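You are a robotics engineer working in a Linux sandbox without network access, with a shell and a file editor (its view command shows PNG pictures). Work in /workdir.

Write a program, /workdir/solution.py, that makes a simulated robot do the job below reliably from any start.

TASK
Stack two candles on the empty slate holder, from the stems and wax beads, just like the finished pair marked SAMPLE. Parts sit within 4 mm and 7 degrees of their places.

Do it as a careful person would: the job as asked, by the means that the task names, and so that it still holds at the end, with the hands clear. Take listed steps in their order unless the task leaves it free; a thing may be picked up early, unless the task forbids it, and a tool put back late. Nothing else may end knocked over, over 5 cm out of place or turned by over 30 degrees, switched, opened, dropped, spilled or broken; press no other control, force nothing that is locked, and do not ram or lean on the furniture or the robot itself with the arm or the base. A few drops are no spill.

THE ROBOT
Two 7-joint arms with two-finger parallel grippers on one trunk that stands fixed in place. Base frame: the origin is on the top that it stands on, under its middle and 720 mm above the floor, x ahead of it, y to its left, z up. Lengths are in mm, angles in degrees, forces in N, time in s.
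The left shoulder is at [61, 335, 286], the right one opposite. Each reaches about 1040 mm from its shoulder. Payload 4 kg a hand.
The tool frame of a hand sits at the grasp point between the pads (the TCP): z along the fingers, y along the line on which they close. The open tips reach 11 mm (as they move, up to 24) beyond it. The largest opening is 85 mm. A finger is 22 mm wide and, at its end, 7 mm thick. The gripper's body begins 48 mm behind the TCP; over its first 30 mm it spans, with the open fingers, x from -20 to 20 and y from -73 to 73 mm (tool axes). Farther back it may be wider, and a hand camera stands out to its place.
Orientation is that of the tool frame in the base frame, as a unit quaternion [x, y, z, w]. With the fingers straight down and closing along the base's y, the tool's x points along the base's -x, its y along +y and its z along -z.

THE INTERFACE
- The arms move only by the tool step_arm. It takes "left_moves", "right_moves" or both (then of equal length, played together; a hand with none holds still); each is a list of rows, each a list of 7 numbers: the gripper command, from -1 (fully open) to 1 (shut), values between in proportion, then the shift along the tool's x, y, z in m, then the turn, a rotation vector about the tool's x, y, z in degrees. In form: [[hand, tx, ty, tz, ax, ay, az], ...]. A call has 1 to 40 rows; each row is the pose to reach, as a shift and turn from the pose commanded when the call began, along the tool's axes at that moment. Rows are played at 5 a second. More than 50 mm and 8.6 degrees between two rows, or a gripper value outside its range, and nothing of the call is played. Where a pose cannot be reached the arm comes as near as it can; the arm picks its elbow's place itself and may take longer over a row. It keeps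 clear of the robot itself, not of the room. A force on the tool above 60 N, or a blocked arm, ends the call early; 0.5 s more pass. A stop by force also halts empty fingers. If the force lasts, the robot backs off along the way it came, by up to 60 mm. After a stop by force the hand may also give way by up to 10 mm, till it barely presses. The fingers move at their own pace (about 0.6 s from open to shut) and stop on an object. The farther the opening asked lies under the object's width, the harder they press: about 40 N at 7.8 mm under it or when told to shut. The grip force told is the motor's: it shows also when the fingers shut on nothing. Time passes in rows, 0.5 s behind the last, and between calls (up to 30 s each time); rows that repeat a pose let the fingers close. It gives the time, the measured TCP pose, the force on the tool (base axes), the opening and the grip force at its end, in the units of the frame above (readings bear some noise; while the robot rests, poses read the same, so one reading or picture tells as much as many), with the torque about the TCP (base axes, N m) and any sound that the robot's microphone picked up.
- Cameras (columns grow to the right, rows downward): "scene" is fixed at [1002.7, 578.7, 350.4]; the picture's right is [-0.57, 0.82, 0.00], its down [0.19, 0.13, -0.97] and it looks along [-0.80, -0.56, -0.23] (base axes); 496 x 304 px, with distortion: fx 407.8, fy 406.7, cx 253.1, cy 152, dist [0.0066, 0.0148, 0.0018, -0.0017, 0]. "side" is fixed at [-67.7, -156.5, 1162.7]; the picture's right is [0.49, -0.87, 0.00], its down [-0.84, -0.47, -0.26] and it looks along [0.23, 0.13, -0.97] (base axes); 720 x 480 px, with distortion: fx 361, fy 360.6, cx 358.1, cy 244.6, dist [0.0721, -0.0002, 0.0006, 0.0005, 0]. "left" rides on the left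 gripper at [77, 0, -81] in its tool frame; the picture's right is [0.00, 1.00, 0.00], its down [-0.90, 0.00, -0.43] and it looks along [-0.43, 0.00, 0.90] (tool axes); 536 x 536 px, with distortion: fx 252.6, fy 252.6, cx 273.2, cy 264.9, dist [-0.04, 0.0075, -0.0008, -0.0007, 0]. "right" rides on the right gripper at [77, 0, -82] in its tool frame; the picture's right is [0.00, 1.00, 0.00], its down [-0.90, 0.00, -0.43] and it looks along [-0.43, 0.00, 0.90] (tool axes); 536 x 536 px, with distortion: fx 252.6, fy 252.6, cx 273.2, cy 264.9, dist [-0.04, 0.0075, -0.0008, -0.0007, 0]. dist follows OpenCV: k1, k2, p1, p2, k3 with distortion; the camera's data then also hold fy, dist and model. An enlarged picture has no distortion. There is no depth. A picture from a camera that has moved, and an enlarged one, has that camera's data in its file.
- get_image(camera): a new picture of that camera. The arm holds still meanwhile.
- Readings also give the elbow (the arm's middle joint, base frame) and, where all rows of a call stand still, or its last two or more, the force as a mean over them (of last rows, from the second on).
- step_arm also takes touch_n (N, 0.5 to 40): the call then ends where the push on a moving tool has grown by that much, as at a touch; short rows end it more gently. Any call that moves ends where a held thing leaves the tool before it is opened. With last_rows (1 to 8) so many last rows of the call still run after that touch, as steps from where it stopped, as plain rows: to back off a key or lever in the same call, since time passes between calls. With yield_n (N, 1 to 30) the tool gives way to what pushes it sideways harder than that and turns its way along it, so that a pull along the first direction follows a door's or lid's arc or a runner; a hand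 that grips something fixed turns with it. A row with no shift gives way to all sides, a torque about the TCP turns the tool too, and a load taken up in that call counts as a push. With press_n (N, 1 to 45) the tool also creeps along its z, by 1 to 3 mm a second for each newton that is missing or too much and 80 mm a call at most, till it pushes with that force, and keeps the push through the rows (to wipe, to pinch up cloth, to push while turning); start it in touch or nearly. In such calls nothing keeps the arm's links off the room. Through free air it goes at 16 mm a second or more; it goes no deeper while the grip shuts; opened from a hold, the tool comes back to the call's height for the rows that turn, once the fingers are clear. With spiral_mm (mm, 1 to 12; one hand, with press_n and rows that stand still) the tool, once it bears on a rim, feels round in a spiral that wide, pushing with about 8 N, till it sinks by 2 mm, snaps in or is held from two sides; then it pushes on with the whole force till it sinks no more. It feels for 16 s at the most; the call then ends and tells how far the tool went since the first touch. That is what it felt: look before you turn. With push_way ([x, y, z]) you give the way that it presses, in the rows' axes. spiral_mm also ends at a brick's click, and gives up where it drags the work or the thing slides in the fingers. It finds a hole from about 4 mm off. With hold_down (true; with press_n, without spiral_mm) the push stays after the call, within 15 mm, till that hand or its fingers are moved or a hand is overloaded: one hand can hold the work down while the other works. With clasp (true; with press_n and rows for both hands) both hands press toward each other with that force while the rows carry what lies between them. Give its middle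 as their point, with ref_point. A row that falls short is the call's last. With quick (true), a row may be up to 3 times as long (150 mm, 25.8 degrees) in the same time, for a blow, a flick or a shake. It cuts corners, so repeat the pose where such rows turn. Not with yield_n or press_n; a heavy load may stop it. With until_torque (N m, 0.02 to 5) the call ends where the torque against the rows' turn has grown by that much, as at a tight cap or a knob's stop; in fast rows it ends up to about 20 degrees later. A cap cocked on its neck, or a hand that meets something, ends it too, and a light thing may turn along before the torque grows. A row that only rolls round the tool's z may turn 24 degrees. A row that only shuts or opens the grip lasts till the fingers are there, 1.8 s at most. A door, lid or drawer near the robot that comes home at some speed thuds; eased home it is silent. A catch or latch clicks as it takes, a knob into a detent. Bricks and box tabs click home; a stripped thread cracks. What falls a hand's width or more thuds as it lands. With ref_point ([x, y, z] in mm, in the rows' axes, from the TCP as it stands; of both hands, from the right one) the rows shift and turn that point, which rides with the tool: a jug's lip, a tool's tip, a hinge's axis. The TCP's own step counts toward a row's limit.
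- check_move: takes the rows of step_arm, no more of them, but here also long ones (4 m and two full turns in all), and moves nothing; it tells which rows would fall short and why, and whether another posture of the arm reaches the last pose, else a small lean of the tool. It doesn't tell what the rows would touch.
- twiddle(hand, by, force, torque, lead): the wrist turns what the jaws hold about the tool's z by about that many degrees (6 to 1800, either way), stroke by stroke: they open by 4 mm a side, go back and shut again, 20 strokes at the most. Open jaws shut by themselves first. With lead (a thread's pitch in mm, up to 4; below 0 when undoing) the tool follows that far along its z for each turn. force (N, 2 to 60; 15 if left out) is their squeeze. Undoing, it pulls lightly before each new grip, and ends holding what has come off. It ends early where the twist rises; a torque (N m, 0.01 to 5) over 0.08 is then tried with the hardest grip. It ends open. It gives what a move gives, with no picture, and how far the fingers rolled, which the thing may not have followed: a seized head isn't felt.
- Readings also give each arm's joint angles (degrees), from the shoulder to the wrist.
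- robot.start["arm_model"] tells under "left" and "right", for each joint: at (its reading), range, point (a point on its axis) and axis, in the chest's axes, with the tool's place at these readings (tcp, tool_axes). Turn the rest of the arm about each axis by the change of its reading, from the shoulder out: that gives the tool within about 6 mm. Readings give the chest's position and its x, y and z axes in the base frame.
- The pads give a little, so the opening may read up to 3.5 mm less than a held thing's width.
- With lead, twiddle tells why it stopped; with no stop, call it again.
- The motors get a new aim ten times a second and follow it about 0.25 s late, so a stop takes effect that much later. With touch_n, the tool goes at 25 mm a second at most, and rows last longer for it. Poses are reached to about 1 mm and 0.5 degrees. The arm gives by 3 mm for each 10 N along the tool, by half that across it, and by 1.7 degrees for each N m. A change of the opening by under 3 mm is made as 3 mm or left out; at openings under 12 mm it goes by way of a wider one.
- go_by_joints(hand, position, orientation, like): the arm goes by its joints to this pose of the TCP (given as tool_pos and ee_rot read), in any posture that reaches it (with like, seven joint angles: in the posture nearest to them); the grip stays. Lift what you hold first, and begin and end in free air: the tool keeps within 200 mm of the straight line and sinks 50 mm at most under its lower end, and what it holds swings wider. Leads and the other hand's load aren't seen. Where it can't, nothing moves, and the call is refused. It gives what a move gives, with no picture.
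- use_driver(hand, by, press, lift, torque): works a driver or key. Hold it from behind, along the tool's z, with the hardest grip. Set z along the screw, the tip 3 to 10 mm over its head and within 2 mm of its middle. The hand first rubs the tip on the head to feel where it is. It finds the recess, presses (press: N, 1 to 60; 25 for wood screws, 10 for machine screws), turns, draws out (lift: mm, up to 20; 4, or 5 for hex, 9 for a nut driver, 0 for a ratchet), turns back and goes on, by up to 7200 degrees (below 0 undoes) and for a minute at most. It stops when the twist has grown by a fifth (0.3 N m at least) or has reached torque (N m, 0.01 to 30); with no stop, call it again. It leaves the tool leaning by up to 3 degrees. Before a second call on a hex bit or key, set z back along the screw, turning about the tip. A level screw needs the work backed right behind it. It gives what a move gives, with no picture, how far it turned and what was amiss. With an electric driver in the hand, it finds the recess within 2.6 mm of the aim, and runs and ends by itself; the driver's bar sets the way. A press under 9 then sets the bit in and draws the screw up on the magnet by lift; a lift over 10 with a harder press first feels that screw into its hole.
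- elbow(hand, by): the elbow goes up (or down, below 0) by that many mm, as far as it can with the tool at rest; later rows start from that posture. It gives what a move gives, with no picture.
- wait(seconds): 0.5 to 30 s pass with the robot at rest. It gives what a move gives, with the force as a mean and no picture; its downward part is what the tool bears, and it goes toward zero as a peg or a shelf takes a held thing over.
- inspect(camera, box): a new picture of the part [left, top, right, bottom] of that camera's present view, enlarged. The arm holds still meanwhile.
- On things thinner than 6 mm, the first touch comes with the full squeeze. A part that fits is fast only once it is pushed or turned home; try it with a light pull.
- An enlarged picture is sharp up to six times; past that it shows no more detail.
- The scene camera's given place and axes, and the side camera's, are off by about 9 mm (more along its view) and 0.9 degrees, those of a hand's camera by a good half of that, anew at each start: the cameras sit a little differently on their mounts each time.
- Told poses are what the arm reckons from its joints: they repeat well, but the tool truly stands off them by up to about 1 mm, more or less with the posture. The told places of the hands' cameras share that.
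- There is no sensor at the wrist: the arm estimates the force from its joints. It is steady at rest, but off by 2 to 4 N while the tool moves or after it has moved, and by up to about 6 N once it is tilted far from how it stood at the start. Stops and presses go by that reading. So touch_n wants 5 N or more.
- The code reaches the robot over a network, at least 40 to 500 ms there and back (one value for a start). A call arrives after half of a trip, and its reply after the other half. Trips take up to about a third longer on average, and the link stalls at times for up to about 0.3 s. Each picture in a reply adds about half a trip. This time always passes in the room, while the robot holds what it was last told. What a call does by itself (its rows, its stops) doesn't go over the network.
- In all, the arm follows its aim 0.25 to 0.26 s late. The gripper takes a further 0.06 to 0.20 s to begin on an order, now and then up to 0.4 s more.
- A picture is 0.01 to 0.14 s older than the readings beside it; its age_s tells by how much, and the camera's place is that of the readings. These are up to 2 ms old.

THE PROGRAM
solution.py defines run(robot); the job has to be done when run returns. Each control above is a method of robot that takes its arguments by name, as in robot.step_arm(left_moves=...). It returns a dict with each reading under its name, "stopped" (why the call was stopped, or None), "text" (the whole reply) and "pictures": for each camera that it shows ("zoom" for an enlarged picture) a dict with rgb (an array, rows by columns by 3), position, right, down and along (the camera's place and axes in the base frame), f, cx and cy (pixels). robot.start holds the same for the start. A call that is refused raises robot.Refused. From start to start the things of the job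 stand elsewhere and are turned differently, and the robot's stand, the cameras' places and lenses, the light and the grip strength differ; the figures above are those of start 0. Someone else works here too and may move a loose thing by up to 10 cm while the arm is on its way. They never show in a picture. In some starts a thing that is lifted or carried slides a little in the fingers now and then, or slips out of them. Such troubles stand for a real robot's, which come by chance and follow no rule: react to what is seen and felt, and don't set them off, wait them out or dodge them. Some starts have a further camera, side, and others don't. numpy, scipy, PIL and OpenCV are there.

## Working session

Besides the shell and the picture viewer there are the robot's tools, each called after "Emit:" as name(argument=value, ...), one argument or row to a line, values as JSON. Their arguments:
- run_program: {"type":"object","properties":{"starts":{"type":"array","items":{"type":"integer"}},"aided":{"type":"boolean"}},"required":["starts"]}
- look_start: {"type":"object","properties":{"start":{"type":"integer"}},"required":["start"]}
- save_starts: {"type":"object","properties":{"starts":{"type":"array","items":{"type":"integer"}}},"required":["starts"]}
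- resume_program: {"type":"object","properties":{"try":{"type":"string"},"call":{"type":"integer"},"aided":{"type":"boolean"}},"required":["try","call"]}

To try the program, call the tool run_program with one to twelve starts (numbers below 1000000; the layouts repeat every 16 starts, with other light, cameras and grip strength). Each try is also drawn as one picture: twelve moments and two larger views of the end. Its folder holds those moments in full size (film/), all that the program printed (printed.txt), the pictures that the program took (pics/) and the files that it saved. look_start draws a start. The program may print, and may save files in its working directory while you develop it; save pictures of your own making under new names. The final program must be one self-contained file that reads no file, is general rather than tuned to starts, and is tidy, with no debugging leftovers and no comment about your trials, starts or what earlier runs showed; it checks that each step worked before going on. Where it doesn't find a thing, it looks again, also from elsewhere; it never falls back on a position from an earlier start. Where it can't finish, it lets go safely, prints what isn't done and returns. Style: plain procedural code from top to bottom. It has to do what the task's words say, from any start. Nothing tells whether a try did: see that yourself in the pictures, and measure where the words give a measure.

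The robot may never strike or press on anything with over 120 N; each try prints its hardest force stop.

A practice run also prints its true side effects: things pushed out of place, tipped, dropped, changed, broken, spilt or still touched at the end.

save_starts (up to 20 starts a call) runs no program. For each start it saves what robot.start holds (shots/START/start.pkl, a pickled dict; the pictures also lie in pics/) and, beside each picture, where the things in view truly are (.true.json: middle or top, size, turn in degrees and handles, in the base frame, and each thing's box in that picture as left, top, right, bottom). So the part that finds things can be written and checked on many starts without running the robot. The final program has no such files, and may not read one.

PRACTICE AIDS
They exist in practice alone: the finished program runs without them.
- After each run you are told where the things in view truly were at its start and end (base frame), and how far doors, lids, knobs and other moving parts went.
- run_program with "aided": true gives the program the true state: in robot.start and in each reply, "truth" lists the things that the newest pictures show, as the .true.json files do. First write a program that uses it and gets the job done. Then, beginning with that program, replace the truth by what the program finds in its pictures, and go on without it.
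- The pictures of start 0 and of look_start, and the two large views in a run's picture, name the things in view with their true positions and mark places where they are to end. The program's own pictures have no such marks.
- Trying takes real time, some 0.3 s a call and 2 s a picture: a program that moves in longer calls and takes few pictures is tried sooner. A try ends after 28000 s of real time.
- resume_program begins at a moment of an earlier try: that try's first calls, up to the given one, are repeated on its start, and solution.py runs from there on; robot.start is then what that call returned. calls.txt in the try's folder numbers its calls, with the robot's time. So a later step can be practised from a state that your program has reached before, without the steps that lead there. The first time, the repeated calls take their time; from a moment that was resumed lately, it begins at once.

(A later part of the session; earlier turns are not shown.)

```bash
cd /workdir && cat src/60_work* devhooks.py build.sh
```

```text
# ---------------------------------------------------------------- keeping track of things

def loose_names(job):
    taken = sum(job["holder"]["stacks"], []) + [held["name"] for held in job["held"].values() if held]
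    return [name for name in (*STEMS, *KINDS) if name not in taken]


def at_rest(job, view, bead):
    """The bead, moved along the line of sight to where it rests on the table or a board, if that is close."""
    boards = any(over_board(board, bead["centre"]) for board in job["boards"])
    lowest = body_of(bead)[:, 2].min() - BOARD_TOP * (boards and not 5 < tilt_of(bead) < 50)
    way = bead["centre"] - view["eye"]
    return dict(bead, centre=bead["centre"] - way * lowest / way[2]) if abs(lowest) < 4 else bead


def refit_slab(job, view, slab):
    """A board or the holder where a view shows it; None if that is not where it was, nor near there."""
    found = fit([view], slab, [6, 6, 0.5, 0, 0, 2], 4)
    if trusted(found) and found["outer"] > 0.62:
        return dict(found, centre=found["centre"] * [1, 1, 0])
    more = {key: slab[key] for key in ("stacks", "blocks") if key in slab}
    fits = [one for one in spot_slabs(job, [view], slab["kind"], 2, **more) if norm(one["centre"] - slab["centre"]) < 125]
    for one in fits:
        if one["axes"][:, 0] @ slab["axes"][:, 0] < 0:
            one["axes"] = turn(UP, 180.0) @ one["axes"]
    found = max(filter(trusted, fits + [found]), key=grade, default=None)
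    return found and dict(found, centre=found["centre"] * [1, 1, 0])


def refresh(job, view):
    """Brings the places of all things up to date with a view; tells whether it shows the holder."""
    holder_shown = False
    for slab in job["boards"] + [job["holder"]]:
        found = shown([view], slab) and refit_slab(job, view, slab)
        if found:
            if slab["kind"] == "board" and norm(found["centre"] - slab["centre"]) > 6:
                for name, thing in job["things"].items():
                    if over_board(slab, thing["centre"]):
                        job["things"][name] = carried_by(seen_from(thing, slab["centre"], slab["axes"]), found["centre"], found["axes"])
            slab.update(found)
            holder_shown = slab["kind"] == "holder"
    for name in [name for name in loose_names(job) if name in KINDS and name not in job["fallen"]]:
        known = job["things"].get(name)
        found = known and shown([view], known) and best_fit([view], [known], [6, 6, 1.5, 2, 2, 0], 3)
        found = found or spot_bead(job, view, name)
        if found and (not known or 7 < norm(found["centre"] - known["centre"]) < 125):
            job["things"][name] = at_rest(job, view, found)
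    return holder_shown


def measure_loose(job, view, name):
    """A loose part as an enlarged picture shows it, or None."""
    thing = job["things"][name]
    zoom = take_zoom(job, view, body_of(thing, 8))
    if thing["kind"] == "stem":
        return best_fit([view, zoom], [thing], [6, 6, 0.5, 1.5, 1.5, 0], 4, -STEM_LENGTH / 2)
    upright = dict(thing, axes=np.eye(3))
    found = best_fit([zoom], [thing, upright] + leanings(upright, 14, 6), [8, 8, 3, 8, 8, 0], 3)
    return found and at_rest(job, zoom, found)


def measure_held(job, hand, zoom):
    """The part in the hand as an enlarged picture shows it, or None."""
    held, (p, R) = job["held"][hand], tool_pose(job, hand)
    guess = carried_by(held, p, R)
    pivot = (p - guess["centre"]) @ guess["axes"][:, 2]
    slid = [dict(guess, centre=guess["centre"] + R @ shift) for shift in ([0, 0, 7], [7, 0, 0], [-7, 0, 0])]
    if held["kind"] == "stem":
        zoom = dict(zoom, free=np.ones_like(zoom["free"]))
        swung = [turned_about(guess, p, turn(R[:, 1], degrees)) for degrees in (-5.0, 5.0, -11.0, 11.0)]
        return best_fit([zoom], [guess] + slid + swung, [1.5, 1.5, 2, 2, 2, 0], 3, pivot)
    return best_fit([zoom], [guess] + slid + leanings(guess, 14, 6), [4, 4, 2.5, 4, 4, 0], 3)


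def measure_stem(job, views, k):
    """The stem on a socket, leaning as the views show it, or None."""
    stem, pivot = candle_parts(job["holder"], k)[0], -STEM_LENGTH / 2
    guesses = [stem] + leanings(stem, 2.2, 6, pivot) + leanings(stem, 4.5, 10, pivot)
    return best_fit(views, guesses, [1, 1, 0.3, 3, 3, 0], 3, pivot)


def find_again(job, name):
    """Looks for a part round its last place and then all over the table; tells whether it was found."""
    last = job["fallen"].pop(name) if name in job["fallen"] else job["lost"].pop(name, None)
    aims = [] if last is None else [(last * [1, 1, 0], 370, heading, 14) for heading in (0, 120, 240)]
    views = []
    for aim in aims + sweep_aims(0) + sweep_aims(120):
        for view in look_at(job, *aim):
            views.append(view)
            refresh(job, view)
        if name in STEMS:
            taken = [job["things"][one]["centre"] for one in STEMS if one in job["things"]] + list(sockets_of(job["holder"]))
            for stem in spot_stems(views):
                if all(norm((stem["centre"] - place)[:2]) > 30 for place in taken):
                    job["things"][name] = dict(stem, name=name)
        if name in job["things"]:
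            return True
    return False


# ---------------------------------------------------------------- taking and seating parts

def pick_up(job, plan):
    """Measures a part from above, takes it and lifts it; tells whether the hand holds it."""
    hand, name = plan["hand"], plan["held"]["name"]
    set_opening(job, hand, plan["opening"])
    if not arrive(job, hand, plan):
        return False
    view = take_view(job, hand)
    refresh(job, view)
    if norm(job["things"][name]["centre"] - carried_by(plan["held"], plan["end"], plan["R"])["centre"]) > 12:
        trace(name, "has moved")
        return False
    found = measure_loose(job, view, name)
    trace(name, hand, plan["lean"], "room %.2f" % plan["room"], "measured", found)
    if found is None:
        job["lost"][name] = job["things"].pop(name)["centre"]
        return False
    job["things"][name], planned = found, plan
    plan = plan_grasp(job, hand, name, plan["lean"], plan["R"])
    if plan is None or plan["room"] < planned["room"] - 0.45:
        return False
    glide(job, hand, [(plan["end"] + UP * 55, 8)], plan["R"])
    glide(job, hand, [(plan["end"] + UP * 10, 9), (plan["end"], 2.5)], plan["R"], touch_n=TOUCH)
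    p, R = tool_pose(job, hand)
    trace("   down", p - plan["end"], job["now"]["stopped"])
    if norm(p - plan["end"]) < 3.5:
        if squeeze(job, hand, 2 * SIZES[found["kind"]][0]):
            held = seen_from(job["things"].pop(name), p, R)
            job["held"][hand] = dict(held, centre=held["centre"] * [1, 0, 1], hidden=0)
            job["origin"] = found
        else:
            set_opening(job, hand, plan["opening"])
    glide(job, hand, [(p + UP * 30, 5), (p + UP * 75, 12)])
    trace("   held", opening_of(job, hand), "force", grip_force(job, hand), "asked", (1 - job["grip"][hand]) * 42.5)
    return not lost_hold(job, hand)


def let_go(job, hand):
    held, job["held"][hand] = job["held"][hand], None
    set_opening(job, hand, 2 * SIZES[held["kind"]][0] + (20 if held["kind"] == "stem" else 12))


def lower_onto(job, hand, entry, seat, drop):
    """Lowers the held part, upright, through the entry down to its seat; gives how far its foot stays above that."""
    held, (_, R) = job["held"][hand], tool_pose(job, hand)
    R = Rotation.align_vectors([UP], [R @ held["axes"][:, 2]])[0].as_matrix() @ R
    foot, goal = R @ end_of(held, -1), end_of(seat, -1)
    if held["kind"] == "stem":
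        ways = [(entry - UP * 6, 1.5), (goal - UP * 3, 2)]
    else:
        centred = np.append(goal[:2], entry[2] - 30)
        ways = [(entry - UP * 21, 2.2), (centred, 3), (goal + UP * min(drop + 6, centred[2] - goal[2]), 12), (goal + UP * drop, 2)]
    if glide(job, hand, [(entry + UP * 8 - foot, 9)], R) and not lost_hold(job, hand):
        glide(job, hand, [(place - foot, step) for place, step in ways], R, touch_n=TOUCH)
    above = (tool_pose(job, hand)[0] + foot - goal)[2]
    if drop + 4 < above < entry[2] - goal[2] - (8 if held["kind"] == "stem" else 24) and not lost_hold(job, hand):
        glide(job, hand, [(goal + UP * drop - foot, 3)], R, touch_n=TOUCH + 3)
        above = (tool_pose(job, hand)[0] + foot - goal)[2]
    return above


def seat_part(job, hand, k):
    """Puts the held stem into a socket or the held bead over its stem, and lets go; tells whether it did."""
    names, plan = job["holder"]["stacks"][k], None
    for _ in range(7):
        held = job["held"][hand]
        plan = plan or plan_seating(job, hand, held, k)
        there = plan and arrive(job, hand, plan)
        if lost_hold(job, hand) or not plan:
            return False
        if not there:
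            plan = None
            continue
        view, (p, R), socket = take_view(job, hand), tool_pose(job, hand), sockets_of(job["holder"])[k]
        cover = [body_of(carried_by(held, p, R), 2)]
        in_view = refresh(job, behind(view, cover))
        if norm(sockets_of(job["holder"])[k] - socket) > 5:
            trace("   holder has moved", in_view, job["holder"])
            plan = None
            continue
        seat, entry = seated(job["holder"], k, names + [held["name"]]), sockets_of(job["holder"])[k]
        around = ring(STEM_PLAY + 6, CANDLE_TOP - SOCKET_TOP if names else 0)[:, :3]
        zoom = take_zoom(job, view, np.vstack([body_of(carried_by(held, p, R), 6), entry + around]))
        found = measure_held(job, hand, zoom)
        if found:
            job["held"][hand], cover = seen_from(found, p, R), [body_of(found, 1)]
        stem = names and measure_stem(job, [behind(view, cover), behind(zoom, cover)], k)
        trace("   in hand", found, "stem", stem, "socket", entry, in_view, "drop", plan["drop"])
        if not (stem if names else in_view) and not find_holder(job, hand):
            return False
        if not (found and (stem if names else in_view)) or tilt_of(found) > 12:
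            plan = None
            continue
        entry = end_of(stem, 1) if names else entry
        above = lower_onto(job, hand, entry, seat, plan["drop"])
        trace("   lowered", above, job["now"]["stopped"])
        home = not lost_hold(job, hand) and above < max(plan["drop"] + 4, CANDLE_TOP - end_of(seat, -1)[2] - 35 if names else 0)
        if home:
            let_go(job, hand)
        clear = plan["start"] + UP * (0 if names or not home else 30)
        glide(job, hand, [(np.append(tool_pose(job, hand)[0][:2], clear[2]), 11), (clear, 14)])
        if home or job["held"][hand] is None:
            return check_seat(job, hand, k, seat)
    return False


def find_holder(job, hand):
    """Looks for the holder round its last place; tells whether it was found."""
    for heading in (0, 120, 240):
        for view in look_at(job, job["holder"]["centre"], 420, heading, 14, [hand]):
            if refresh(job, view):
                return True
    return False


def check_seat(job, hand, k, seat):
    """Looks whether a part sits where it was let go, and enters it on its socket if so, else as fallen."""
    name, stack = seat["name"], job["holder"]["stacks"][k]
    job["fallen"].pop(name, None)
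    stack.append(name)
    for heading in (None, 0, 120, 240):
        for view in [take_view(job, hand)] if heading is None else look_at(job, seat["centre"], 280, heading, 40, [hand]):
            refresh(job, view)
            if name in STEMS:
                found = measure_stem(job, [view], k)
            else:
                found = fit([view], candle_parts(job["holder"], k)[-1], [5, 5, 2, 2, 2, 0], 5)
                found = found if found["outer"] > 0.45 and found["colour"] > 0.3 and norm(found["centre"] - seat["centre"]) < 12 else None
            trace("   check", found)
            if found:
                return True
    job["fallen"][stack.pop()] = seat["centre"] * [1, 1, 0]
    return False


def free_spots(job):
    """Places on the bare table with room all round, the roomiest near the holder first."""
    cells = np.concatenate([GRID, np.zeros(GRID.shape[:2] + (2,))], 2)[:, :, None]
    free = job["bare"] & ON_TABLE & (gap_to_blocks(cells, FRAME_BLOCKS + obstacles(job) + ground(job)[1:]) > 0)
    room = cv2.distanceTransform(free.astype(np.uint8), cv2.DIST_L2, 3) * CELL
    worth = (room > 42) * (np.minimum(room, 70) + 100 - norm(GRID - job["holder"]["centre"][:2]) / 12)
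    return [place for place, _ in peaks(worth, 10, 0, 90)]


def plan_setting_down(job, hand, held, posture=None):
    """The best way to stand a held bead on the bare table, or a held stem back in its block; or None."""
    height = SIZES[held["kind"]][1]
    places = [job["origin"]["centre"]] if held["kind"] == "stem" else [np.append(spot, height / 2 + 0.5) for spot in free_spots(job)]
    plans = []
    for rank, place in enumerate(places):
        plan = plan_placing(job, hand, held, place, 70, 0, posture=posture)
        plans += [dict(plan, worth=plan["worth"] - rank / 10)] if plan else []
        if plan and plan["room"] > 0.8:
            break
    return max(plans, key=lambda plan: plan["worth"], default=None)


def set_down(job, hand):
    """Puts what the hand holds down gently, where there is room for it if that can be reached."""
    plan = plan_setting_down(job, hand, job["held"][hand])
    if plan:
        arrive(job, hand, plan)
    if not lost_hold(job, hand):
        held, (p, R) = job["held"][hand], tool_pose(job, hand)
        height = body_of(carried_by(held, p, R))[:, 2].min()
        glide(job, hand, [(p - UP * max(height - 10, 0), 10), (p - UP * height, 2)], touch_n=TOUCH)
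        job["things"][held["name"]] = carried_by(held, *tool_pose(job, hand))
        let_go(job, hand)
        glide(job, hand, [(p, 10)])


def plan_clearing(job, name):
    """A grasp from which a bead that cannot be seated directly can be set down in the open, or None."""
    grasps = [plan_grasp(job, hand, name, lean) for lean in (0, 15, -15, 32, -30, 52) for hand in HANDS]
    for grasp in sorted(filter(None, grasps), key=lambda grasp: -grasp["worth"]):
        placing = plan_setting_down(job, grasp["hand"], grasp["held"], grasp["posture"])
        if placing and linked(job, grasp, placing):
            return grasp
    return None


# ---------------------------------------------------------------- the job

def next_parts(job):
    """What may be seated next, as (name, socket): the stems first, then each candle's beads from the bottom up."""
    stacks = job["holder"]["stacks"]
    stems = [(name, k) for name in STEMS for k in (0, 1) if not stacks[k] and name in loose_names(job)]
    return stems + [(order[len(stack) - 1], k) for k, (stack, order) in enumerate(zip(stacks, job["orders"])) if 0 < len(stack) <= len(order)]


def add_part(job):
    """One try at seating the next part; tells whether there is any use in going on."""
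    wanted = [(name, k) for name, k in next_parts(job) if name in job["things"] or find_again(job, name)]
    for name, k in wanted:
        grasp = plan_transfer(job, name, k)
        if grasp:
            if pick_up(job, grasp) and not seat_part(job, grasp["hand"], k) and job["held"][grasp["hand"]]:
                set_down(job, grasp["hand"])
            return True
    for name, _ in wanted:
        grasp = name in KINDS and plan_clearing(job, name)
        if grasp:
            if pick_up(job, grasp):
                set_down(job, grasp["hand"])
            return True
    return False


def new_job(robot):
    start = robot.start
    job = dict(robot=robot, now=start, random=np.random.default_rng(0), things={}, lost={}, fallen={}, boards=[], sample=[],
               holder=None, orders=[], fixtures=[[0, 0, 0, 2000, 2000, 0, 0, CANDLE_TOP + 3]],
               arms={}, mounts={}, mount_error={}, gain={}, grip={}, held={})
    for hand in HANDS:
        picture, (p, R) = start["pictures"][hand], tool_pose(job, hand)
        job["mounts"][hand] = (picture["position"] - p) @ R, R.T @ np.column_stack([picture[key] for key in ("right", "down", "along")])
        job["arms"][hand], job["mount_error"][hand], job["gain"][hand] = read_arm(start, hand), np.zeros(6), np.ones(3)
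        job["grip"][hand], job["held"][hand] = -1.0, None
    return job


def run(robot):
    job = new_job(robot)
    if survey(job):
        print("The sample shows, from the bottom up:", job["orders"])
        for _ in range(16):
            if not next_parts(job) or not add_part(job):
                break
        left = loose_names(job)
        print("Not done, these parts are not seated: " + ", ".join(left) if left else "Both candles are stacked.")
    else:
        print("Not done: the sample could not be read or the empty holder was not found.")
    for hand in HANDS:
        park(job, hand)


# ---- development hooks (not part of the final program)
import pickle, time, copy
_LOG = None
def _fmt(a):
    if isinstance(a, dict) and "centre" in a:
        t = [x for x in _TRUTH if x["name"].startswith("wax stem" if a["kind"] == "stem" else a["name"])]
        t = min(t, key=lambda x: norm(np.array(x["centre"]) - a["centre"])) if t else None
        return "<%s t%.1f%s %s>" % (np.round(a["centre"], 1).tolist(), tilt_of(a), " err%s t%d" % (np.round(a["centre"] - t["centre"], 1).tolist(), t["tilt"]) if t else "",
                                     "/".join("%.2f" % a[k] for k in ("seen", "outer", "inner", "colour") if k in a))
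    if isinstance(a, np.ndarray): return str(np.round(a, 1).tolist())
    if isinstance(a, float): return "%.1f" % a
    return str(a)[:110]
_TRUTH = []; _N = [0, 0, 0.0]
def trace(*a):
    with open("trace.txt", "a") as f: print("[%d|%d|%.0f]" % tuple(_N), *map(_fmt, a), file=f)
_call = call
def call(job, name, **arguments):
    global _LOG, _TRUTH
    _N[0] += 1
    reply = _call(job, name, **arguments)
    _N[2] = job["now"]["time_s"]
    if name in ("get_image", "inspect"):
        _LOG = _LOG or open("log.pkl", "wb")
        pic = dict(reply["pictures"]["zoom" if name == "inspect" else arguments["camera"]]); pic["rgb"] = cv2.imencode(".png", np.asarray(pic["rgb"]))[1]
        _TRUTH = reply.get("truth") or (_TRUTH if name == "inspect" else [])
        state = {k: v for k, v in job.items() if k not in ("robot", "bare")}; state["now"] = {k: v for k, v in job["now"].items() if k not in ("pictures", "truth")}
        pickle.dump(dict(name=name, hand=arguments["camera"], pic=pic, truth=_TRUTH, job=state, call=_N[0]), _LOG); _LOG.flush(); _N[1] += 1
    return reply

_run = run
def run(robot):
    _run(robot)
    T = {}
    for cam in ("scene",):
        for t in robot.get_image(camera=cam).get("truth") or []: T[(t["name"], tuple(t["centre"]))] = t
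    H = [t for t in T.values() if "holder" in t["name"]]
    if H:
        S = np.array(H[0]["centre"][:2]) + np.outer([-58, 58], turn(UP, H[0]["yaw"])[:2, 0])
        parts = [t for t in T.values() if "wax" in t["name"]]
        print("TRUTH n", len(parts), "worst off %.1f" % max(norm(S - t["centre"][:2]).min() for t in parts), "tilt", max(t["tilt"] for t in parts), "z", sorted(int(t["centre"][2]) for t in parts))
#!/bin/bash
cd /workdir; cat src/*.py devhooks.py "$@" > solution.py; python -c "import ast;ast.parse(open('solution.py').read())"; wc -l solution.py
```

```bash
cd /workdir && ls -la runs | tail -40; ls; for d in $(ls -d runs/0{19,2}* 2>/dev/null); do echo "== $d"; head -c 1800 $d/printed.txt; echo; done
```

```text
drwxr-xr-x  3 agent agent 4096 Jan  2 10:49 002_start4
drwxr-xr-x  2 agent agent 4096 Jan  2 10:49 003_start4
drwxr-xr-x  2 agent agent 4096 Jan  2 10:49 004_start4
drwxr-xr-x  2 agent agent 4096 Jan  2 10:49 005_start4
drwxr-xr-x  2 agent agent 4096 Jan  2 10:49 006_start4
drwxr-xr-x  2 agent agent 4096 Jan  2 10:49 007_start4
drwxr-xr-x  2 agent agent 4096 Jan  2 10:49 008_start4
drwxr-xr-x  2 agent agent 4096 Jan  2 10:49 009_start0
drwxr-xr-x  2 agent agent 4096 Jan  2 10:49 010_start4
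drwxr-xr-x  2 agent agent 4096 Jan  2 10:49 011_start16
drwxr-xr-x  2 agent agent 4096 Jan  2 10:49 011_start17
drwxr-xr-x  2 agent agent 4096 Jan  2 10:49 011_start18
drwxr-xr-x  2 agent agent 4096 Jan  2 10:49 011_start19
drwxr-xr-x  2 agent agent 4096 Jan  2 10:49 011_start20
drwxr-xr-x  2 agent agent 4096 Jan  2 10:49 011_start21
drwxr-xr-x  2 agent agent 4096 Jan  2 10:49 011_start22
drwxr-xr-x  2 agent agent 4096 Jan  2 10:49 011_start23
drwxr-xr-x  4 agent agent 4096 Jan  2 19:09 012_start4
drwxr-xr-x  4 agent agent 4096 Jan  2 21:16 013_start4
drwxr-xr-x  4 agent agent 4096 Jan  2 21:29 014_start0
drwxr-xr-x  4 agent agent 4096 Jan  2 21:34 014_start1
drwxr-xr-x  4 agent agent 4096 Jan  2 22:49 014_start2
drwxr-xr-x  4 agent agent 4096 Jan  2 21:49 014_start3
drwxr-xr-x  4 agent agent 4096 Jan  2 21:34 014_start5
drwxr-xr-x  4 agent agent 4096 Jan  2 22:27 014_start6
drwxr-xr-x  3 agent agent 4096 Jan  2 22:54 015_start2
drwxr-xr-x  3 agent agent 4096 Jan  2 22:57 016_start2
drwxr-xr-x  4 agent agent 4096 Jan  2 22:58 017_start2
drwxr-xr-x  4 agent agent 4096 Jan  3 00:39 018_start0
drwxr-xr-x  4 agent agent 4096 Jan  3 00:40 018_start1
drwxr-xr-x  4 agent agent 4096 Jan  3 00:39 018_start2
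drwxr-xr-x  4 agent agent 4096 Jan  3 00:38 018_start3
drwxr-xr-x  4 agent agent 4096 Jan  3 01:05 018_start5
drwxr-xr-x  4 agent agent 4096 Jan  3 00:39 018_start6
drwxr-xr-x  3 agent agent 4096 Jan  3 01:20 019_start4
drwxr-xr-x  3 agent agent 4096 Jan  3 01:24 020_start2
drwxr-xr-x  3 agent agent 4096 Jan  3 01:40 021_start4
drwxr-xr-x  3 agent agent 4096 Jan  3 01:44 022_start2
drwxr-xr-x  3 agent agent 4096 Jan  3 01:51 023_start2
drwxr-xr-x  3 agent agent 4096 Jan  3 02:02 024_start2
__pycache__
aided.py
build.sh
collect.py
common.py
dev.py
devhooks.py
e1.py
e2.py
ed.py
ev.py
feas.py
good_v1.py
good_v2.py
mont.py
pics
rl.py
runs
shots
solution.py
src
start0
surveys.py
t1.py
t2.py
t3.py
t4.py
t5.py
t6.py
t7.py
t8.py
t9.py
v
vis.py
== runs/019_start4
A 1.6000000000000227 30.4
B 1.6999999999999886 29.7
C 1.0 13.6
D 1.5 29.7
E 1.0 14.3
F 1.0 12.9
G 1.4000000000000057 20.3
H 1.1999999999999886 13.6
A (30, [8.8, 8.8, 8.8]) 10.1/3 10.1/3 10.1/3 10.1/3 10.1/2 10.1/2 10.1/2 10.1/3 10.1/2 10.1/3 10.1/3 10.1/2 10.1/2 10.1/3
B (30, [8.8]) 10.1/1 10.1/2 10.1/2 10.1/2 10.1/2 10.1/1 10.1/1 10.1/1 10.1/2 10.1/2 10.1/2 10.1/1 10.1/1 10.1/1
C (14, [8.8]) 10.1/1 10.1/1 10.1/1 10.1/1 10.1/1 10.1/1 10.1/2 10.1/1 10.1/1 10.1/1 10.1/1 10.1/1 10.1/1 10.1/2
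D (30, [8.0]) 10.1/5 10.1/6 10.1/5 9.4/5 9.4/5 9.4/5 10.1/5 10.1/5 9.4/5 9.4/6 9.4/5 9.4/5 10.1/5 9.4/5
E (14, [8.0]) 9.4/16 9.4/16 9.4/16 9.4/16 9.4/17 9.4/16 9.4/16 9.4/16 9.4/16 9.4/16 9.4/16 9.4/16 9.4/16 9.4/17
F (12.5, [8.0]) 10.1/5 10.1/5 10.1/5 9.4/6 9.4/5 9.4/6 10.1/5 10.1/6 9.4/5 9.4/5 9.4/6 9.4/5 9.4/5 9.4/5
G (20, [8.0]) 9.4/16 9.4/16 9.4/16 9.4/16 9.4/16 9.4/16 9.4/17 9.4/16 9.4/16 9.4/16 9.4/16 9.4/17 9.4/17 9.4/16
H (14, [7.3]) 10.1/6 10.1/5 9.4/5 9.4/5 9.4/5 9.4/5 9.4/6 9.4/5 9.4/6 9.4/5 9.4/5 9.4/5 9.4/5 9.4/5

== runs/020_start2
29.5
2.3 s 8.8/44 then 8.8/2
1.8 s 9.2/0 then 9.2/0
1.7 s 8.8/1 then 8.8/1
1.6 s 9.2/0 then 9.2/0
1.6 s 8.8/0 then 8.8/0

== runs/021_start4
(9.2, 8.9, 8.6, 8.3, 8.0, 7.6, 7.2, 6.6)
13 13.3  3(1.1)  2(0.8)  5(1.0) 15(1.2)  5(1.2)  7(1.0)  8(1.0)  8(1.0)
13.7 13.3  4(1.2)  1(1.1) 14(1.2)  5(1.0) 16(1.4)  5(1.0)  7(1.1)  8(1.0)
14.4 14.0  3(1.0)  1(1.0) 15(1.2)  5(1.0) 16(1.0)  5(1.0)  6(1.0)  7(1.0)
15.1 15.0  3(1.1)  2(1.0) 15(1.0)  5(1.0) 16(1.0)  5(1.0)  7(1.0)  8(1.0)
16 16.1  4(1.4)  2(1.0) 15(1.0)  5(1.0) 15(1.2)  5(1.0)  7(1.2)  8(1.0)
17 17.1  4(1.0)  1(1.0) 15(1.6)  5(1.0) 16(1.2)  5(1.2)  7(1.0)  8(1.0)
18 17.8  3(1.0)  1(1.0) 15(1.3)  5(1.1) 16(1.2)  5(1.0)  7(1.0)  8(1.1)
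19 19.2  3(1.0)  2(1.0) 15(1.1)  5(1.0) 16(1.2)  5(1.0)  7(1.1)  8(1.0)
20 19.9  4(1.0)  2(1.2) 15(1.4)  5(1.0) 16(1.4)  5(1.0)  7(1.0)  7(1.0)
22 22.0  4(1.0)  2(1.1) 15(1.2)  5(1.0) 16(1.0)  5(1.0)  7(1.0)  8(1.2)
24 24.1  3(1.0)  2(1.0) 16(1.4)  5(1.2) 16(1.4)  5(1.0)  7(1.0)  8(1.0)
26 25.9  3(1.2)  2(1.2) 15(1.5)  6(1.3) 16(1.0)  5(1.0)  7(1.0)  8(1.2)
28 28.0  3(1.3)  2(1.2) 16(1.0)  4(1.2) 16(1.4)  5(1.2)  8(1.1)  8(1.2)
28.7 29.0  4(1.2)  2(1.0) 16(1.7)  5(1.0) 16(1.0)  6(1.2)  7(1.0)  7(1.2)
29.4 29.0  4(1.3)  1(1.2) 15(1.2)  5(1.2) 16(1.2)  5(1.2)  7(1.0)  8(1.2)
30.1 30.1  3(1.2)  2(1.2) 15(1.2)  6(1.0) 15(1.2)  5(1.0)  7(1.0)  8(1.1)
30.8 31.1  3(1.0)  2(1.0) 15(1.1)  5(1.0) 17(1.2)  5(1.2)  7(1.1)  8(1.2)

== runs/022_start2
7.5 1.8 s 9.9/7 | 7.5 2.0 s 9.2/24 | 7.5 1.8 s 9.2/25 | 7.5 1.8 s 9.2/5 | 7.0 1.5 s 9.2/6 | 7.0 1.7 s 9.2/6 | 7.0 1.6 s 9.2/7 | 7.8 1.6 s 9.2/6 | 7.8 1.8 s 9.2/6 | 7.8 1.8 s 9.2/6 | 8.3 1.8 s 9.2/1 | 8.3 1.6 s 9.2/2 | 8.3 1.6 s 9.2/4 | 8.8 1.5 s 9.2/0 | 8.8 1.8 s 9.2/1 | 8.8 1.6 s 9.2/4 | 8.8 1.7 s 9.7/0 | 
== runs/023_start2
2.4:9.9/7(1.6) 2.6:9.9/11(1.8) 2.2:9.9/7(1.8) 2.8:9.9/10(1.6) 2.0:9.2/24(1.6) 3.0:9.2/11(1.8) 2.4:9.2/10(1.8) 2.6:9.2/8(1.8) 2.2:8.8/26(1.7) 2.8:8.8/10(1.5) 2.0:8.8/7(1.6) 3.0:8.4/29(1.8) 2.4:8.4/10(1.8) 2.6:8.4/12(1.8) 2.2:8.4/30(2.0) 2.8:8.4/8(1.8) 2.0:8.4/8(1.8) 3.0:8.0/32(1.8) 
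1.8:8.4/8(1.7) 1.6:8.4/8(1.8) 1.5:8.0/30(2.0) 1.4:8.4/8(1.8) 1.8:8.0/31(1.6) 1.6:8.0/31(2.0) 1.5:8.0/31(1.6) 1.4:8.4/5(1.6) 1.8:8.4/6(1.6) 1.6:8.0/30(1.6) 1.5:8.4/6(1.6) 1.4:8.4/3(1.8) 
1.3:8.4/2(1.8) 1.2:8.4/2(1.8) 1.1:8.4/4(1.8) 1.0:8.4/3(1.8) 0.9:8.4/2(1.6) 0.8:8.4/2(1.6) 1.3:8.4/2(1.6) 1.2:8.4/1(1.8) 1.1:8.4/3(1.6) 1.0:8.4/2(1.8) 0.9:8.4/1(1.6) 0.8:8.4/3(1.8) 1.3:8.4/5(1.8) 1.2:8.4/0(1.6) 1.1:8.4/1(1.7) 1.0:8.4/2(1.6) 0.9:8.4/4(1.8) 0.8:8.4/2(1.8) 1.3:8.4/4(1.6) 1.2:8.4/1(1.6) 1.1:8.4/2(1.6) 1.0:8.4/3(1.8) 0.9:8.4/2(1.6) 0.8:8.4/1(1.6) 

== runs/024_start2
9.2: 9.9/1(1.6) 9.9/2(1.6) 9.9/0(1.8) 9.9/5(1.6) 9.9/1(1.6) 9.9/1(1.8) 9.9/0(1.7) 9.9/0(1.5) 9.9/3(1.6) 
9.0: 9.9/3(2.0) 9.9/1(1.6) 9.9/3(1.7) 9.9/2(1.8) 9.9/0(1.8) 9.9/5(1.8) 9.9/4(1.8) 9.9/1(1.6) 9.9/3(1.6) 
8.9: 9.9/1(1.8) 9.9/0(1.5) 9.9/4(1.6) 9.9/0(1.6) 9.9/3(1.9) 9.9/4(1.6) 9.9/2(1.8) 9.9/3(1.8) 9.9/0(1.6) 
8.8: 9.9/3(1.8) 9.9/1(1.6) 9.9/3(1.9) 9.9/3(1.7) 9.9/1(1.8) 9.9/1(1.6) 9.9/1(1.8) 9.9/3(1.8) 8.8/1(1.8) 
8.7: 9.7/0(1.6) 8.8/4(1.5) 9.2/1(1.8) 8.8/4(1.8) 8.8/3(1.5) 9.7/0(1.6) 9.7/0(1.7) 8.8/3(1.8) 8.8/4(2.0) 
8.6: 8.8/4(1.6) 9.2/0(1.5) 8.8/2(1.8) 8.8/3(1.8) 9.2/0(1.8) 8.8/0(1.8) 8.8/0(1.8) 8.8/4(1.8) 9.2/0(1.8) 
8.5: 8.8/4(1.6) 8.8/1(1.6) 8.8/0(1.8) 8.8/1(1.7) 8.8/4(1.6) 8.8/0(1.9) 8.8/1(1.8) 9.7/0(1.9) 8.8/4(1.8) 
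8.4: 8.8/4(1.8) 8.8/1(1.6) 8.8/1(1.6) 8.8/2(1.5) 9.2/0(1.8) 8.8/0(1.7) 8.8/1(1.8) 8.8/0(1.8) 8.8/4(1.8) 
8.3: 8.8/2(1.6) 8.8/3(1.6) 8.8/0(1.6) 9.2/0(1.8) 8.8/3(1.8) 8.8/0(1.8) 8.8/0(1.8) 9.2/0(1.8) 8.8/3(1.6) 
```

```bash
cd /workdir && head -c 6000 runs/018_start5/trace.txt; echo ......; grep -n "lost\|squeeze" runs/018_start*/trace.txt | grep -v " 4.0 " | head -80; cat rl.py ev.py feas.py
```

```text
[48|13|166] first stem left 20 room 1.00 measured <[307.5, 177.2, 79.5] t0.3 err[0.5, 0.2, 0.5] t0 1.00/0.77/0.96/1.00>
[50|13|171]    down [0.6, 0.2, -0.6] None
[51|13|172]       squeeze 1.2 10.0 3.9
[52|13|173]       squeeze 1.5 10.0 3.6
[53|13|175]       squeeze 1.8 10.0 4.2
[54|13|176]       squeeze 2.2 10.0 3.5
[55|13|177]       squeeze 2.6 10.0 8.9
[56|13|180]    held 10.0 force 9.0 asked 7.4
[60|15|185]    in hand <[85.4, -146.2, 127.6] t0.2 err[-0.6, 0.8, -0.4] t0 1.00/0.89/0.96/0.96> stem [] socket [65.4, -158.7, 34.0] True drop 0.0
[62|15|191]    lowered -0.9 None
[65|16|195]    check <[64.9, -158.2, 89.0] t1.0 err[-1.1, -0.2, -0.0] t0 1.00/0.88/0.88/0.98>
[70|18|201] second stem left 20 room 1.00 measured <[-179.9, -303.3, 79.0] t0.2 err[0.1, 0.7, 0.0] t0 1.00/0.56/0.88/1.00>
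[72|18|207]    down [0.1, -0.1, 0.0] None
[73|18|208]       squeeze 1.2 9.6 4.3
[74|18|210]       squeeze 1.5 9.6 4.3
[75|18|211]       squeeze 1.8 9.6 3.6
[76|18|212]       squeeze 2.2 9.6 3.6
[77|18|213]       squeeze 2.6 9.2 19.3
[78|18|216]    held 9.2 force 19.3 asked 7.4
[81|18|224]       squeeze 1.2 7.6 0.0
[82|18|225]       squeeze 1.5 7.6 0.1
[83|18|227]       squeeze 1.8 7.6 0.1
[84|18|228]       squeeze 2.2 7.6 0.0
[85|18|229]       squeeze 2.6 5.2 0.2
[86|18|230]       squeeze 3.2 5.2 0.0
[86|18|230] ! lost second stem [121.6, -91.9, 209.4] None
[211|45|624] blue left 32 room 1.00 measured <[355.0, 159.6, 14.2] t0.4 err[-0.0, 0.6, 0.2] t0 1.00/0.90/0.98/1.00>
[213|45|630]    down [0.7, 0.2, 0.1] None
[214|45|631]       squeeze 4.0 48.4 20.2
[215|45|634]    held 48.4 force 20.2 asked 46.0
[219|47|638]    in hand <[121.2, -147.2, 182.4] t0.4 err[0.2, 0.8, -0.6] t0 0.72/0.98/0.88/1.00> stem <[64.6, -158.0, 89.0] t0.4 err[-1.4, 0.0, 0.0] t0 1.00/0.86/0.54/1.00> socket [64.7, -158.6, 34.0] True drop 0.0
[221|47|649]    lowered -0.2 None
[224|48|655]    check <[64.6, -158.6, 41.7] t0.5 err[-0.4, 0.4, -0.3] t0 1.00/0.94/0.68/0.83>
[330|72|989] pink right 32 room 1.00 measured <[-61.6, -409.2, 14.0] t0.1 err[0.4, -0.2, 0.0] t0 1.00/1.00/0.99/1.00>
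[332|72|994]    down [0.1, -0.5, 0.0] None
[333|72|996]       squeeze 4.0 35.2 18.8
[334|72|998]    held 35.2 force 18.7 asked 32.0
[339|74|1016]    in hand <[117.0, -138.6, 189.6] t0.2 err[-0.0, 0.4, -0.4] t0 0.65/1.00/1.00/0.98> stem <[65.4, -158.8, 89.0] t0.8 err[0.4, 0.2, -0.0] t0 1.00/0.97/0.31/0.97> socket [65.7, -159.2, 34.0] True drop 0.0
[341|74|1027]    lowered 0.0 None
[344|75|1032]    check <[66.2, -159.5, 64.0] t0.5 err[0.2, -0.5, -0.0] t0 1.00/0.99/0.75/0.80>
[460|99|1382] yellow left 32 room 1.00 measured <[-75.0, -219.9, 16.0] t0.0 err[0.0, 1.1, 0.0] t0 1.00/1.00/1.00/1.00>
[575|123|1731] yellow left 32 room 1.00 measured <[-74.8, -220.5, 16.0] t0.2 err[0.2, 0.5, 0.0] t0 1.00/1.00/0.99/1.00>
[577|123|1736]    down [0.6, 0.1, -0.6] None
[578|123|1738]       squeeze 4.0 44.8 16.8
[579|123|1740]    held 44.8 force 16.7 asked 41.0
[584|125|1750]    in hand <[120.2, -147.3, 184.3] t0.2 err[0.2, 0.7, -0.7] t0 0.72/1.00/0.99/0.99> stem <[65.6, -158.4, 89.0] t0.0 err[-0.4, 0.6, -0.0] t0 1.00/0.89/0.38/0.93> socket [64.2, -158.5, 34.0] True drop 0.0
[586|125|1760]    lowered -0.8 None
[589|126|1765]    check <[64.5, -159.3, 88.3] t0.3 err[-0.5, 0.7, 0.3] t0 1.00/1.00/0.79/0.87>
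[698|150|2104] green left 32 room 1.00 measured <[112.1, 97.2, 11.1] t0.2 err[0.1, 0.2, 0.1] t0 1.00/1.00/1.00/1.00>
[700|150|2109]    down [-0.4, 0.7, 0.4] None
[701|150|2111]       squeeze 4.0 32.0 20.8
[702|150|2114]    held 32.0 force 20.2 asked 29.0
[707|152|2120]    in hand <[117.3, -135.3, 185.3] t1.3 err[-0.7, 0.7, 0.3] t2 0.64/0.93/1.00/0.99> stem <[65.1, -159.0, 89.0] t0.9 err[0.1, -0.0, -0.0] t1 1.00/0.73/0.88/1.00> socket [65.2, -158.9, 34.0] True drop 0.0
[709|152|2129]    lowered 0.4 stopped in row 25 (left hand): the force on the tool changed by as much as was asked; the commanded pose now l
[712|153|2133]    check <[64.7, -158.4, 109.2] t1.2 err[-0.3, 0.6, 0.2] t0 1.00/0.90/0.64/0.79>
[814|177|2462] red right 32 room 1.00 measured <[-157.4, -373.0, 19.1] t0.3 err[0.6, 0.0, 0.1] t0 1.00/1.00/1.00/1.00>
[816|177|2467]    down [-0.5, -0.4, 0.3] None
[817|177|2468]       squeeze 4.0 38.0 20.7
[818|177|2471]    held 38.0 force 20.2 asked 34.0
[820|177|2475]       squeeze 4.0 30.0 0.0
[821|177|2477]       squeeze 7.0 26.8 0.2
[821|177|2477] ! lost red [-58.1, -488.4, 99.9] None
[929|202|2807] red right 32 room 1.00 measured <[-28.3, -456.5, 13.1] t0.3 err[0.7, -0.5, 0.1] t0 1.00/1.00/1.00/1.00>
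[931|202|2812]    down [-0.1, -1.1, 0.6] None
[932|202|2814]       squeeze 4.0 38.0 19.8
[933|202|2817]    held 38.0 force 20.3 asked 34.0
[938|204|2835]    in hand <[119.0, -150.2, 189.3] t0.5 err[-0.0, -0.2, 0.3] t1 0.74/1.00/1.00/0.93> stem <[65.3, -159.0, 89.0] t0.4 err[0.3, -0.0, 0.0] t0 1.00/0.88/0.35/1.00> socket [65.3, -159.1, 34.0] True drop 0.0
[940|204|2843]    lowered 0.7 None
[943|205|2847]    check <[64.6, -158.6, 132.6] t1.4 err[-0.4, 0.4, -0.4] t0 1.00/1.00/1.00/0.95>
......
runs/018_start0/trace.txt:3:[52|13|173]       squeeze 1.2 9.9 4.1
runs/018_start0/trace.txt:4:[53|13|175]       squeeze 1.5 9.9 4.7
runs/018_start0/trace.txt:12:[94|22|266]       squeeze 1.2 9.6 1.8
runs/018_start0/trace.txt:13:[95|22|267]       squeeze 1.5 9.6 1.9
runs/018_start0/trace.txt:14:[96|22|268]       squeeze 1.8 9.6 21.7
runs/018_start1/trace.txt:3:[52|13|187]       squeeze 1.2 10.1 3.4
runs/018_start1/trace.txt:4:[53|13|189]       squeeze 1.5 10.1 2.7
runs/018_start1/trace.txt:5:[54|13|190]       squeeze 1.8 10.1 3.1
runs/018_start1/trace.txt:6:[55|13|192]       squeeze 2.2 10.1 3.2
runs/018_start1/trace.txt:7:[56|13|193]       squeeze 2.6 10.1 5.8
runs/018_start1/trace.txt:15:[78|19|237]       squeeze 1.2 9.8 2.5
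runs/018_start1/trace.txt:16:[79|19|239]       squeeze 1.5 9.8 2.0
runs/018_start1/trace.txt:17:[80|19|240]       squeeze 1.8 9.8 12.6
runs/018_start1/trace.txt:61:[205|50|542]       squeeze 7.0 48.4 20.4
runs/018_start2/trace.txt:3:[51|13|192]       squeeze 1.2 8.8 43.0
runs/018_start2/trace.txt:5:[53|13|195]       squeeze 1.2 8.8 26.6
runs/018_start2/trace.txt:13:[76|20|238]       squeeze 1.2 9.7 2.9
runs/018_start2/trace.txt:14:[77|20|239]       squeeze 1.5 9.7 2.6
runs/018_start2/trace.txt:15:[78|20|241]       squeeze 1.8 9.7 7.3
runs/018_start3/trace.txt:3:[51|13|179]       squeeze 1.2 10.0 1.8
runs/018_start3/trace.txt:4:[52|13|180]       squeeze 1.5 10.0 1.2
runs/018_start3/trace.txt:5:[53|13|181]       squeeze 1.8 10.0 4.2
runs/018_start3/trace.txt:6:[54|13|182]       squeeze 2.2 10.0 4.9
runs/018_start3/trace.txt:13:[73|18|214]       squeeze 1.2 9.6 1.3
runs/018_start3/trace.txt:14:[74|18|215]       squeeze 1.5 9.6 1.4
runs/018_start3/trace.txt:15:[75|18|217]       squeeze 1.8 9.6 14.0
runs/018_start5/trace.txt:3:[51|13|172]       squeeze 1.2 10.0 3.9
runs/018_start5/trace.txt:4:[52|13|173]       squeeze 1.5 10.0 3.6
runs/018_start5/trace.txt:5:[53|13|175]       squeeze 1.8 10.0 4.2
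runs/018_start5/trace.txt:6:[54|13|176]       squeeze 2.2 10.0 3.5
runs/018_start5/trace.txt:7:[55|13|177]       squeeze 2.6 10.0 8.9
runs/018_start5/trace.txt:14:[73|18|208]       squeeze 1.2 9.6 4.3
runs/018_start5/trace.txt:15:[74|18|210]       squeeze 1.5 9.6 4.3
runs/018_start5/trace.txt:16:[75|18|211]       squeeze 1.8 9.6 3.6
runs/018_start5/trace.txt:17:[76|18|212]       squeeze 2.2 9.6 3.6
runs/018_start5/trace.txt:18:[77|18|213]       squeeze 2.6 9.2 19.3
runs/018_start5/trace.txt:20:[81|18|224]       squeeze 1.2 7.6 0.0
runs/018_start5/trace.txt:21:[82|18|225]       squeeze 1.5 7.6 0.1
runs/018_start5/trace.txt:22:[83|18|227]       squeeze 1.8 7.6 0.1
runs/018_start5/trace.txt:23:[84|18|228]       squeeze 2.2 7.6 0.0
runs/018_start5/trace.txt:24:[85|18|229]       squeeze 2.6 5.2 0.2
runs/018_start5/trace.txt:25:[86|18|230]       squeeze 3.2 5.2 0.0
runs/018_start5/trace.txt:26:[86|18|230] ! lost second stem [121.6, -91.9, 209.4] None
runs/018_start5/trace.txt:61:[821|177|2477]       squeeze 7.0 26.8 0.2
runs/018_start5/trace.txt:62:[821|177|2477] ! lost red [-58.1, -488.4, 99.9] None
runs/018_start6/trace.txt:3:[46|13|170]       squeeze 1.2 9.9 1.2
runs/018_start6/trace.txt:4:[47|13|171]       squeeze 1.5 9.9 1.2
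runs/018_start6/trace.txt:5:[48|13|172]       squeeze 1.8 9.9 12.5
runs/018_start6/trace.txt:12:[67|18|210]       squeeze 1.2 9.6 1.7
runs/018_start6/trace.txt:13:[68|18|212]       squeeze 1.5 9.6 1.2
runs/018_start6/trace.txt:14:[69|18|213]       squeeze 1.8 9.6 12.7
exec(open('/workdir/vis.py').read())
def readlog(r,upto=10**9):
    L=[]
    with open(glob.glob(f'/workdir/runs/{r}*/log.pkl')[0],'rb') as f:
        while len(L)<=upto:
            try: L.append(pickle.load(f))
            except EOFError: break
    return L
def rgb(l): return cv2.imdecode(l['pic']['rgb'],1)
def view_of(l): return make_view(l['job'],l['hand'],dict(l['pic'],rgb=rgb(l)))
def show(L,idx,cols=4,w=440):
    ims=[]
    for i in idx:
        im=rgb(L[i])[...,::-1].copy(); cv2.putText(im,'%d call %d'%(i,L[i]['call']),(4,20),0,0.7,(0,255,255),2); ims.append(im)
    mont(ims,'/workdir/v/a.png',cols,w)
if __name__=='__main__' and sys.argv[0].endswith('rl.py'):
    idx=[i for a in sys.argv[2:] for i in (range(int(a.split('-')[0]),int(a.split('-')[1])+1) if '-' in a else [int(a)])]
    show(readlog(sys.argv[1],max(idx)),idx,4 if len(idx)>6 or len(idx)==4 else min(3,len(idx)),400)
import sys,glob,re,os
for d in sorted(glob.glob(f'/workdir/runs/{sys.argv[1]}*')):
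    if not os.path.exists(d+'/trace.txt'): continue
    out=[]
    for l in open(d+'/trace.txt'):
        l=l.rstrip(); odd=any(k in l for k in ('moved','refused','off course','measured None','in hand None','stem None','check None','!'))
        for m in re.finditer(r't([\d.]+) err\[([^\]]*)\] t(\d+)',l):
            e=[float(x) for x in m[2].split(',')]
            if (e[0]**2+e[1]**2)**.5>2.8 or abs(e[2])>3 or abs(float(m[1])-int(m[3]))>3.5: odd=True
        m=re.search(r'lowered (\S+)',l)
        if m and not -3<float(m[1])<7: odd=True
        if 'down' in l and 'stopped' in l: odd=True
        m=re.search(r'held (\S+)',l)
        if m and float(m[1])<6: odd=True
        if odd: out.append(l[:215])
    print('==',os.path.basename(d),len(out)); print('\n'.join(out[:int(sys.argv[2]) if len(sys.argv)>2 else 12]))
exec(open('/workdir/vis.py').read())
ORDER=[['blue','pink','yellow','green','red'],['purple','orange','white','teal','brown']]
class Rob: pass
def world(s):
    r=Rob(); r.start=start(s); job=new_job(r); T=truth(s); job['fixtures']=[[-80,130,60,58,0,60,0,165]]; job['bare']=ON_TABLE&(GRID@[.707,.707]<430)&(GRID@[.707,.707]>-520)
    for t in T:
        n=t['name']; c=np.array(t['centre'],float)
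        if n=='slate holder': job['holder']=new_thing('holder','holder',c,0,turn(UP,t['yaw']),stacks=[[],[]])
        elif n=='wax stem':
            job['things'][STEMS[int(c[0]>0)]]=new_thing(STEMS[int(c[0]>0)],'stem',c,79,hidden=24)
            if c[0]<0: job['boards'].append(new_thing('board','board',c+[88,28,0],0,turn(UP,45.),blocks=[new_thing('b','b',[-82,42.4],0)]))
        elif n=='right bead board': job['boards'].append(new_thing('board','board',c,0,turn(UP,t['yaw']),blocks=[new_thing('b','b',[82,42.4],0)]))
    for t in T:
        n=t['name']; c=np.array(t['centre'],float)
        if n.endswith('wax bead'):
            a=UP.copy()
            if t['tilt']>1:
                b=min(job['boards'],key=lambda b:norm(c-b['centre'])); l=b['axes'].T@(c-b['centre']); e=abs(l[:2])-[117.5,77.5]; o=np.zeros(3); k=e.argmax(); o[k]=np.sign(l[k])
                a=unit(UP+b['axes']@o*np.tan(np.radians(t['tilt'])))
            job['things'][n.split()[0]]=new_thing(n.split()[0],KINDS[n.split()[0]],c,c[2],frame_of(a))
    job['orders']=ORDER[::1 if job['holder']['axes'][:2,0]@[.5,.85]>0 else -1]
    job['now']=dict(job['now'])
    for h in HANDS: job['now'][h+'_joint angles']=parked(job,h)
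    return job
if __name__=='__main__':
  for s in map(int,sys.argv[1:]):
    job=world(s); t0=time.time(); out=''
    while next_parts(job):
        for i,(n,k) in enumerate(next_parts(job)):
            g=plan_transfer(job,n,k)
            if g: break
        else: out+=' STUCK %s'%next_parts(job); break
        pl=plan_seating(job,g['hand'],g['held'],k,g['posture'])
        out+=' %s%s:%s%d'%('!'*i,n[:3],g['hand'][0],g['lean'])+('(%.1f,%.1f)'%(g['room'],pl['room']) if min(g['room'],pl['room'])<0.7 else '')+('d%d'%pl['drop'] if pl['drop'] else '')
        job['holder']['stacks'][k].append(n); job['things'].pop(n); job['now'][g['hand']+'_joint angles']=pl['posture']; job['now'][other(g['hand'])+'_joint angles']=parked(job,other(g['hand']))
    print(s,out,'t',round(time.time()-t0))
```

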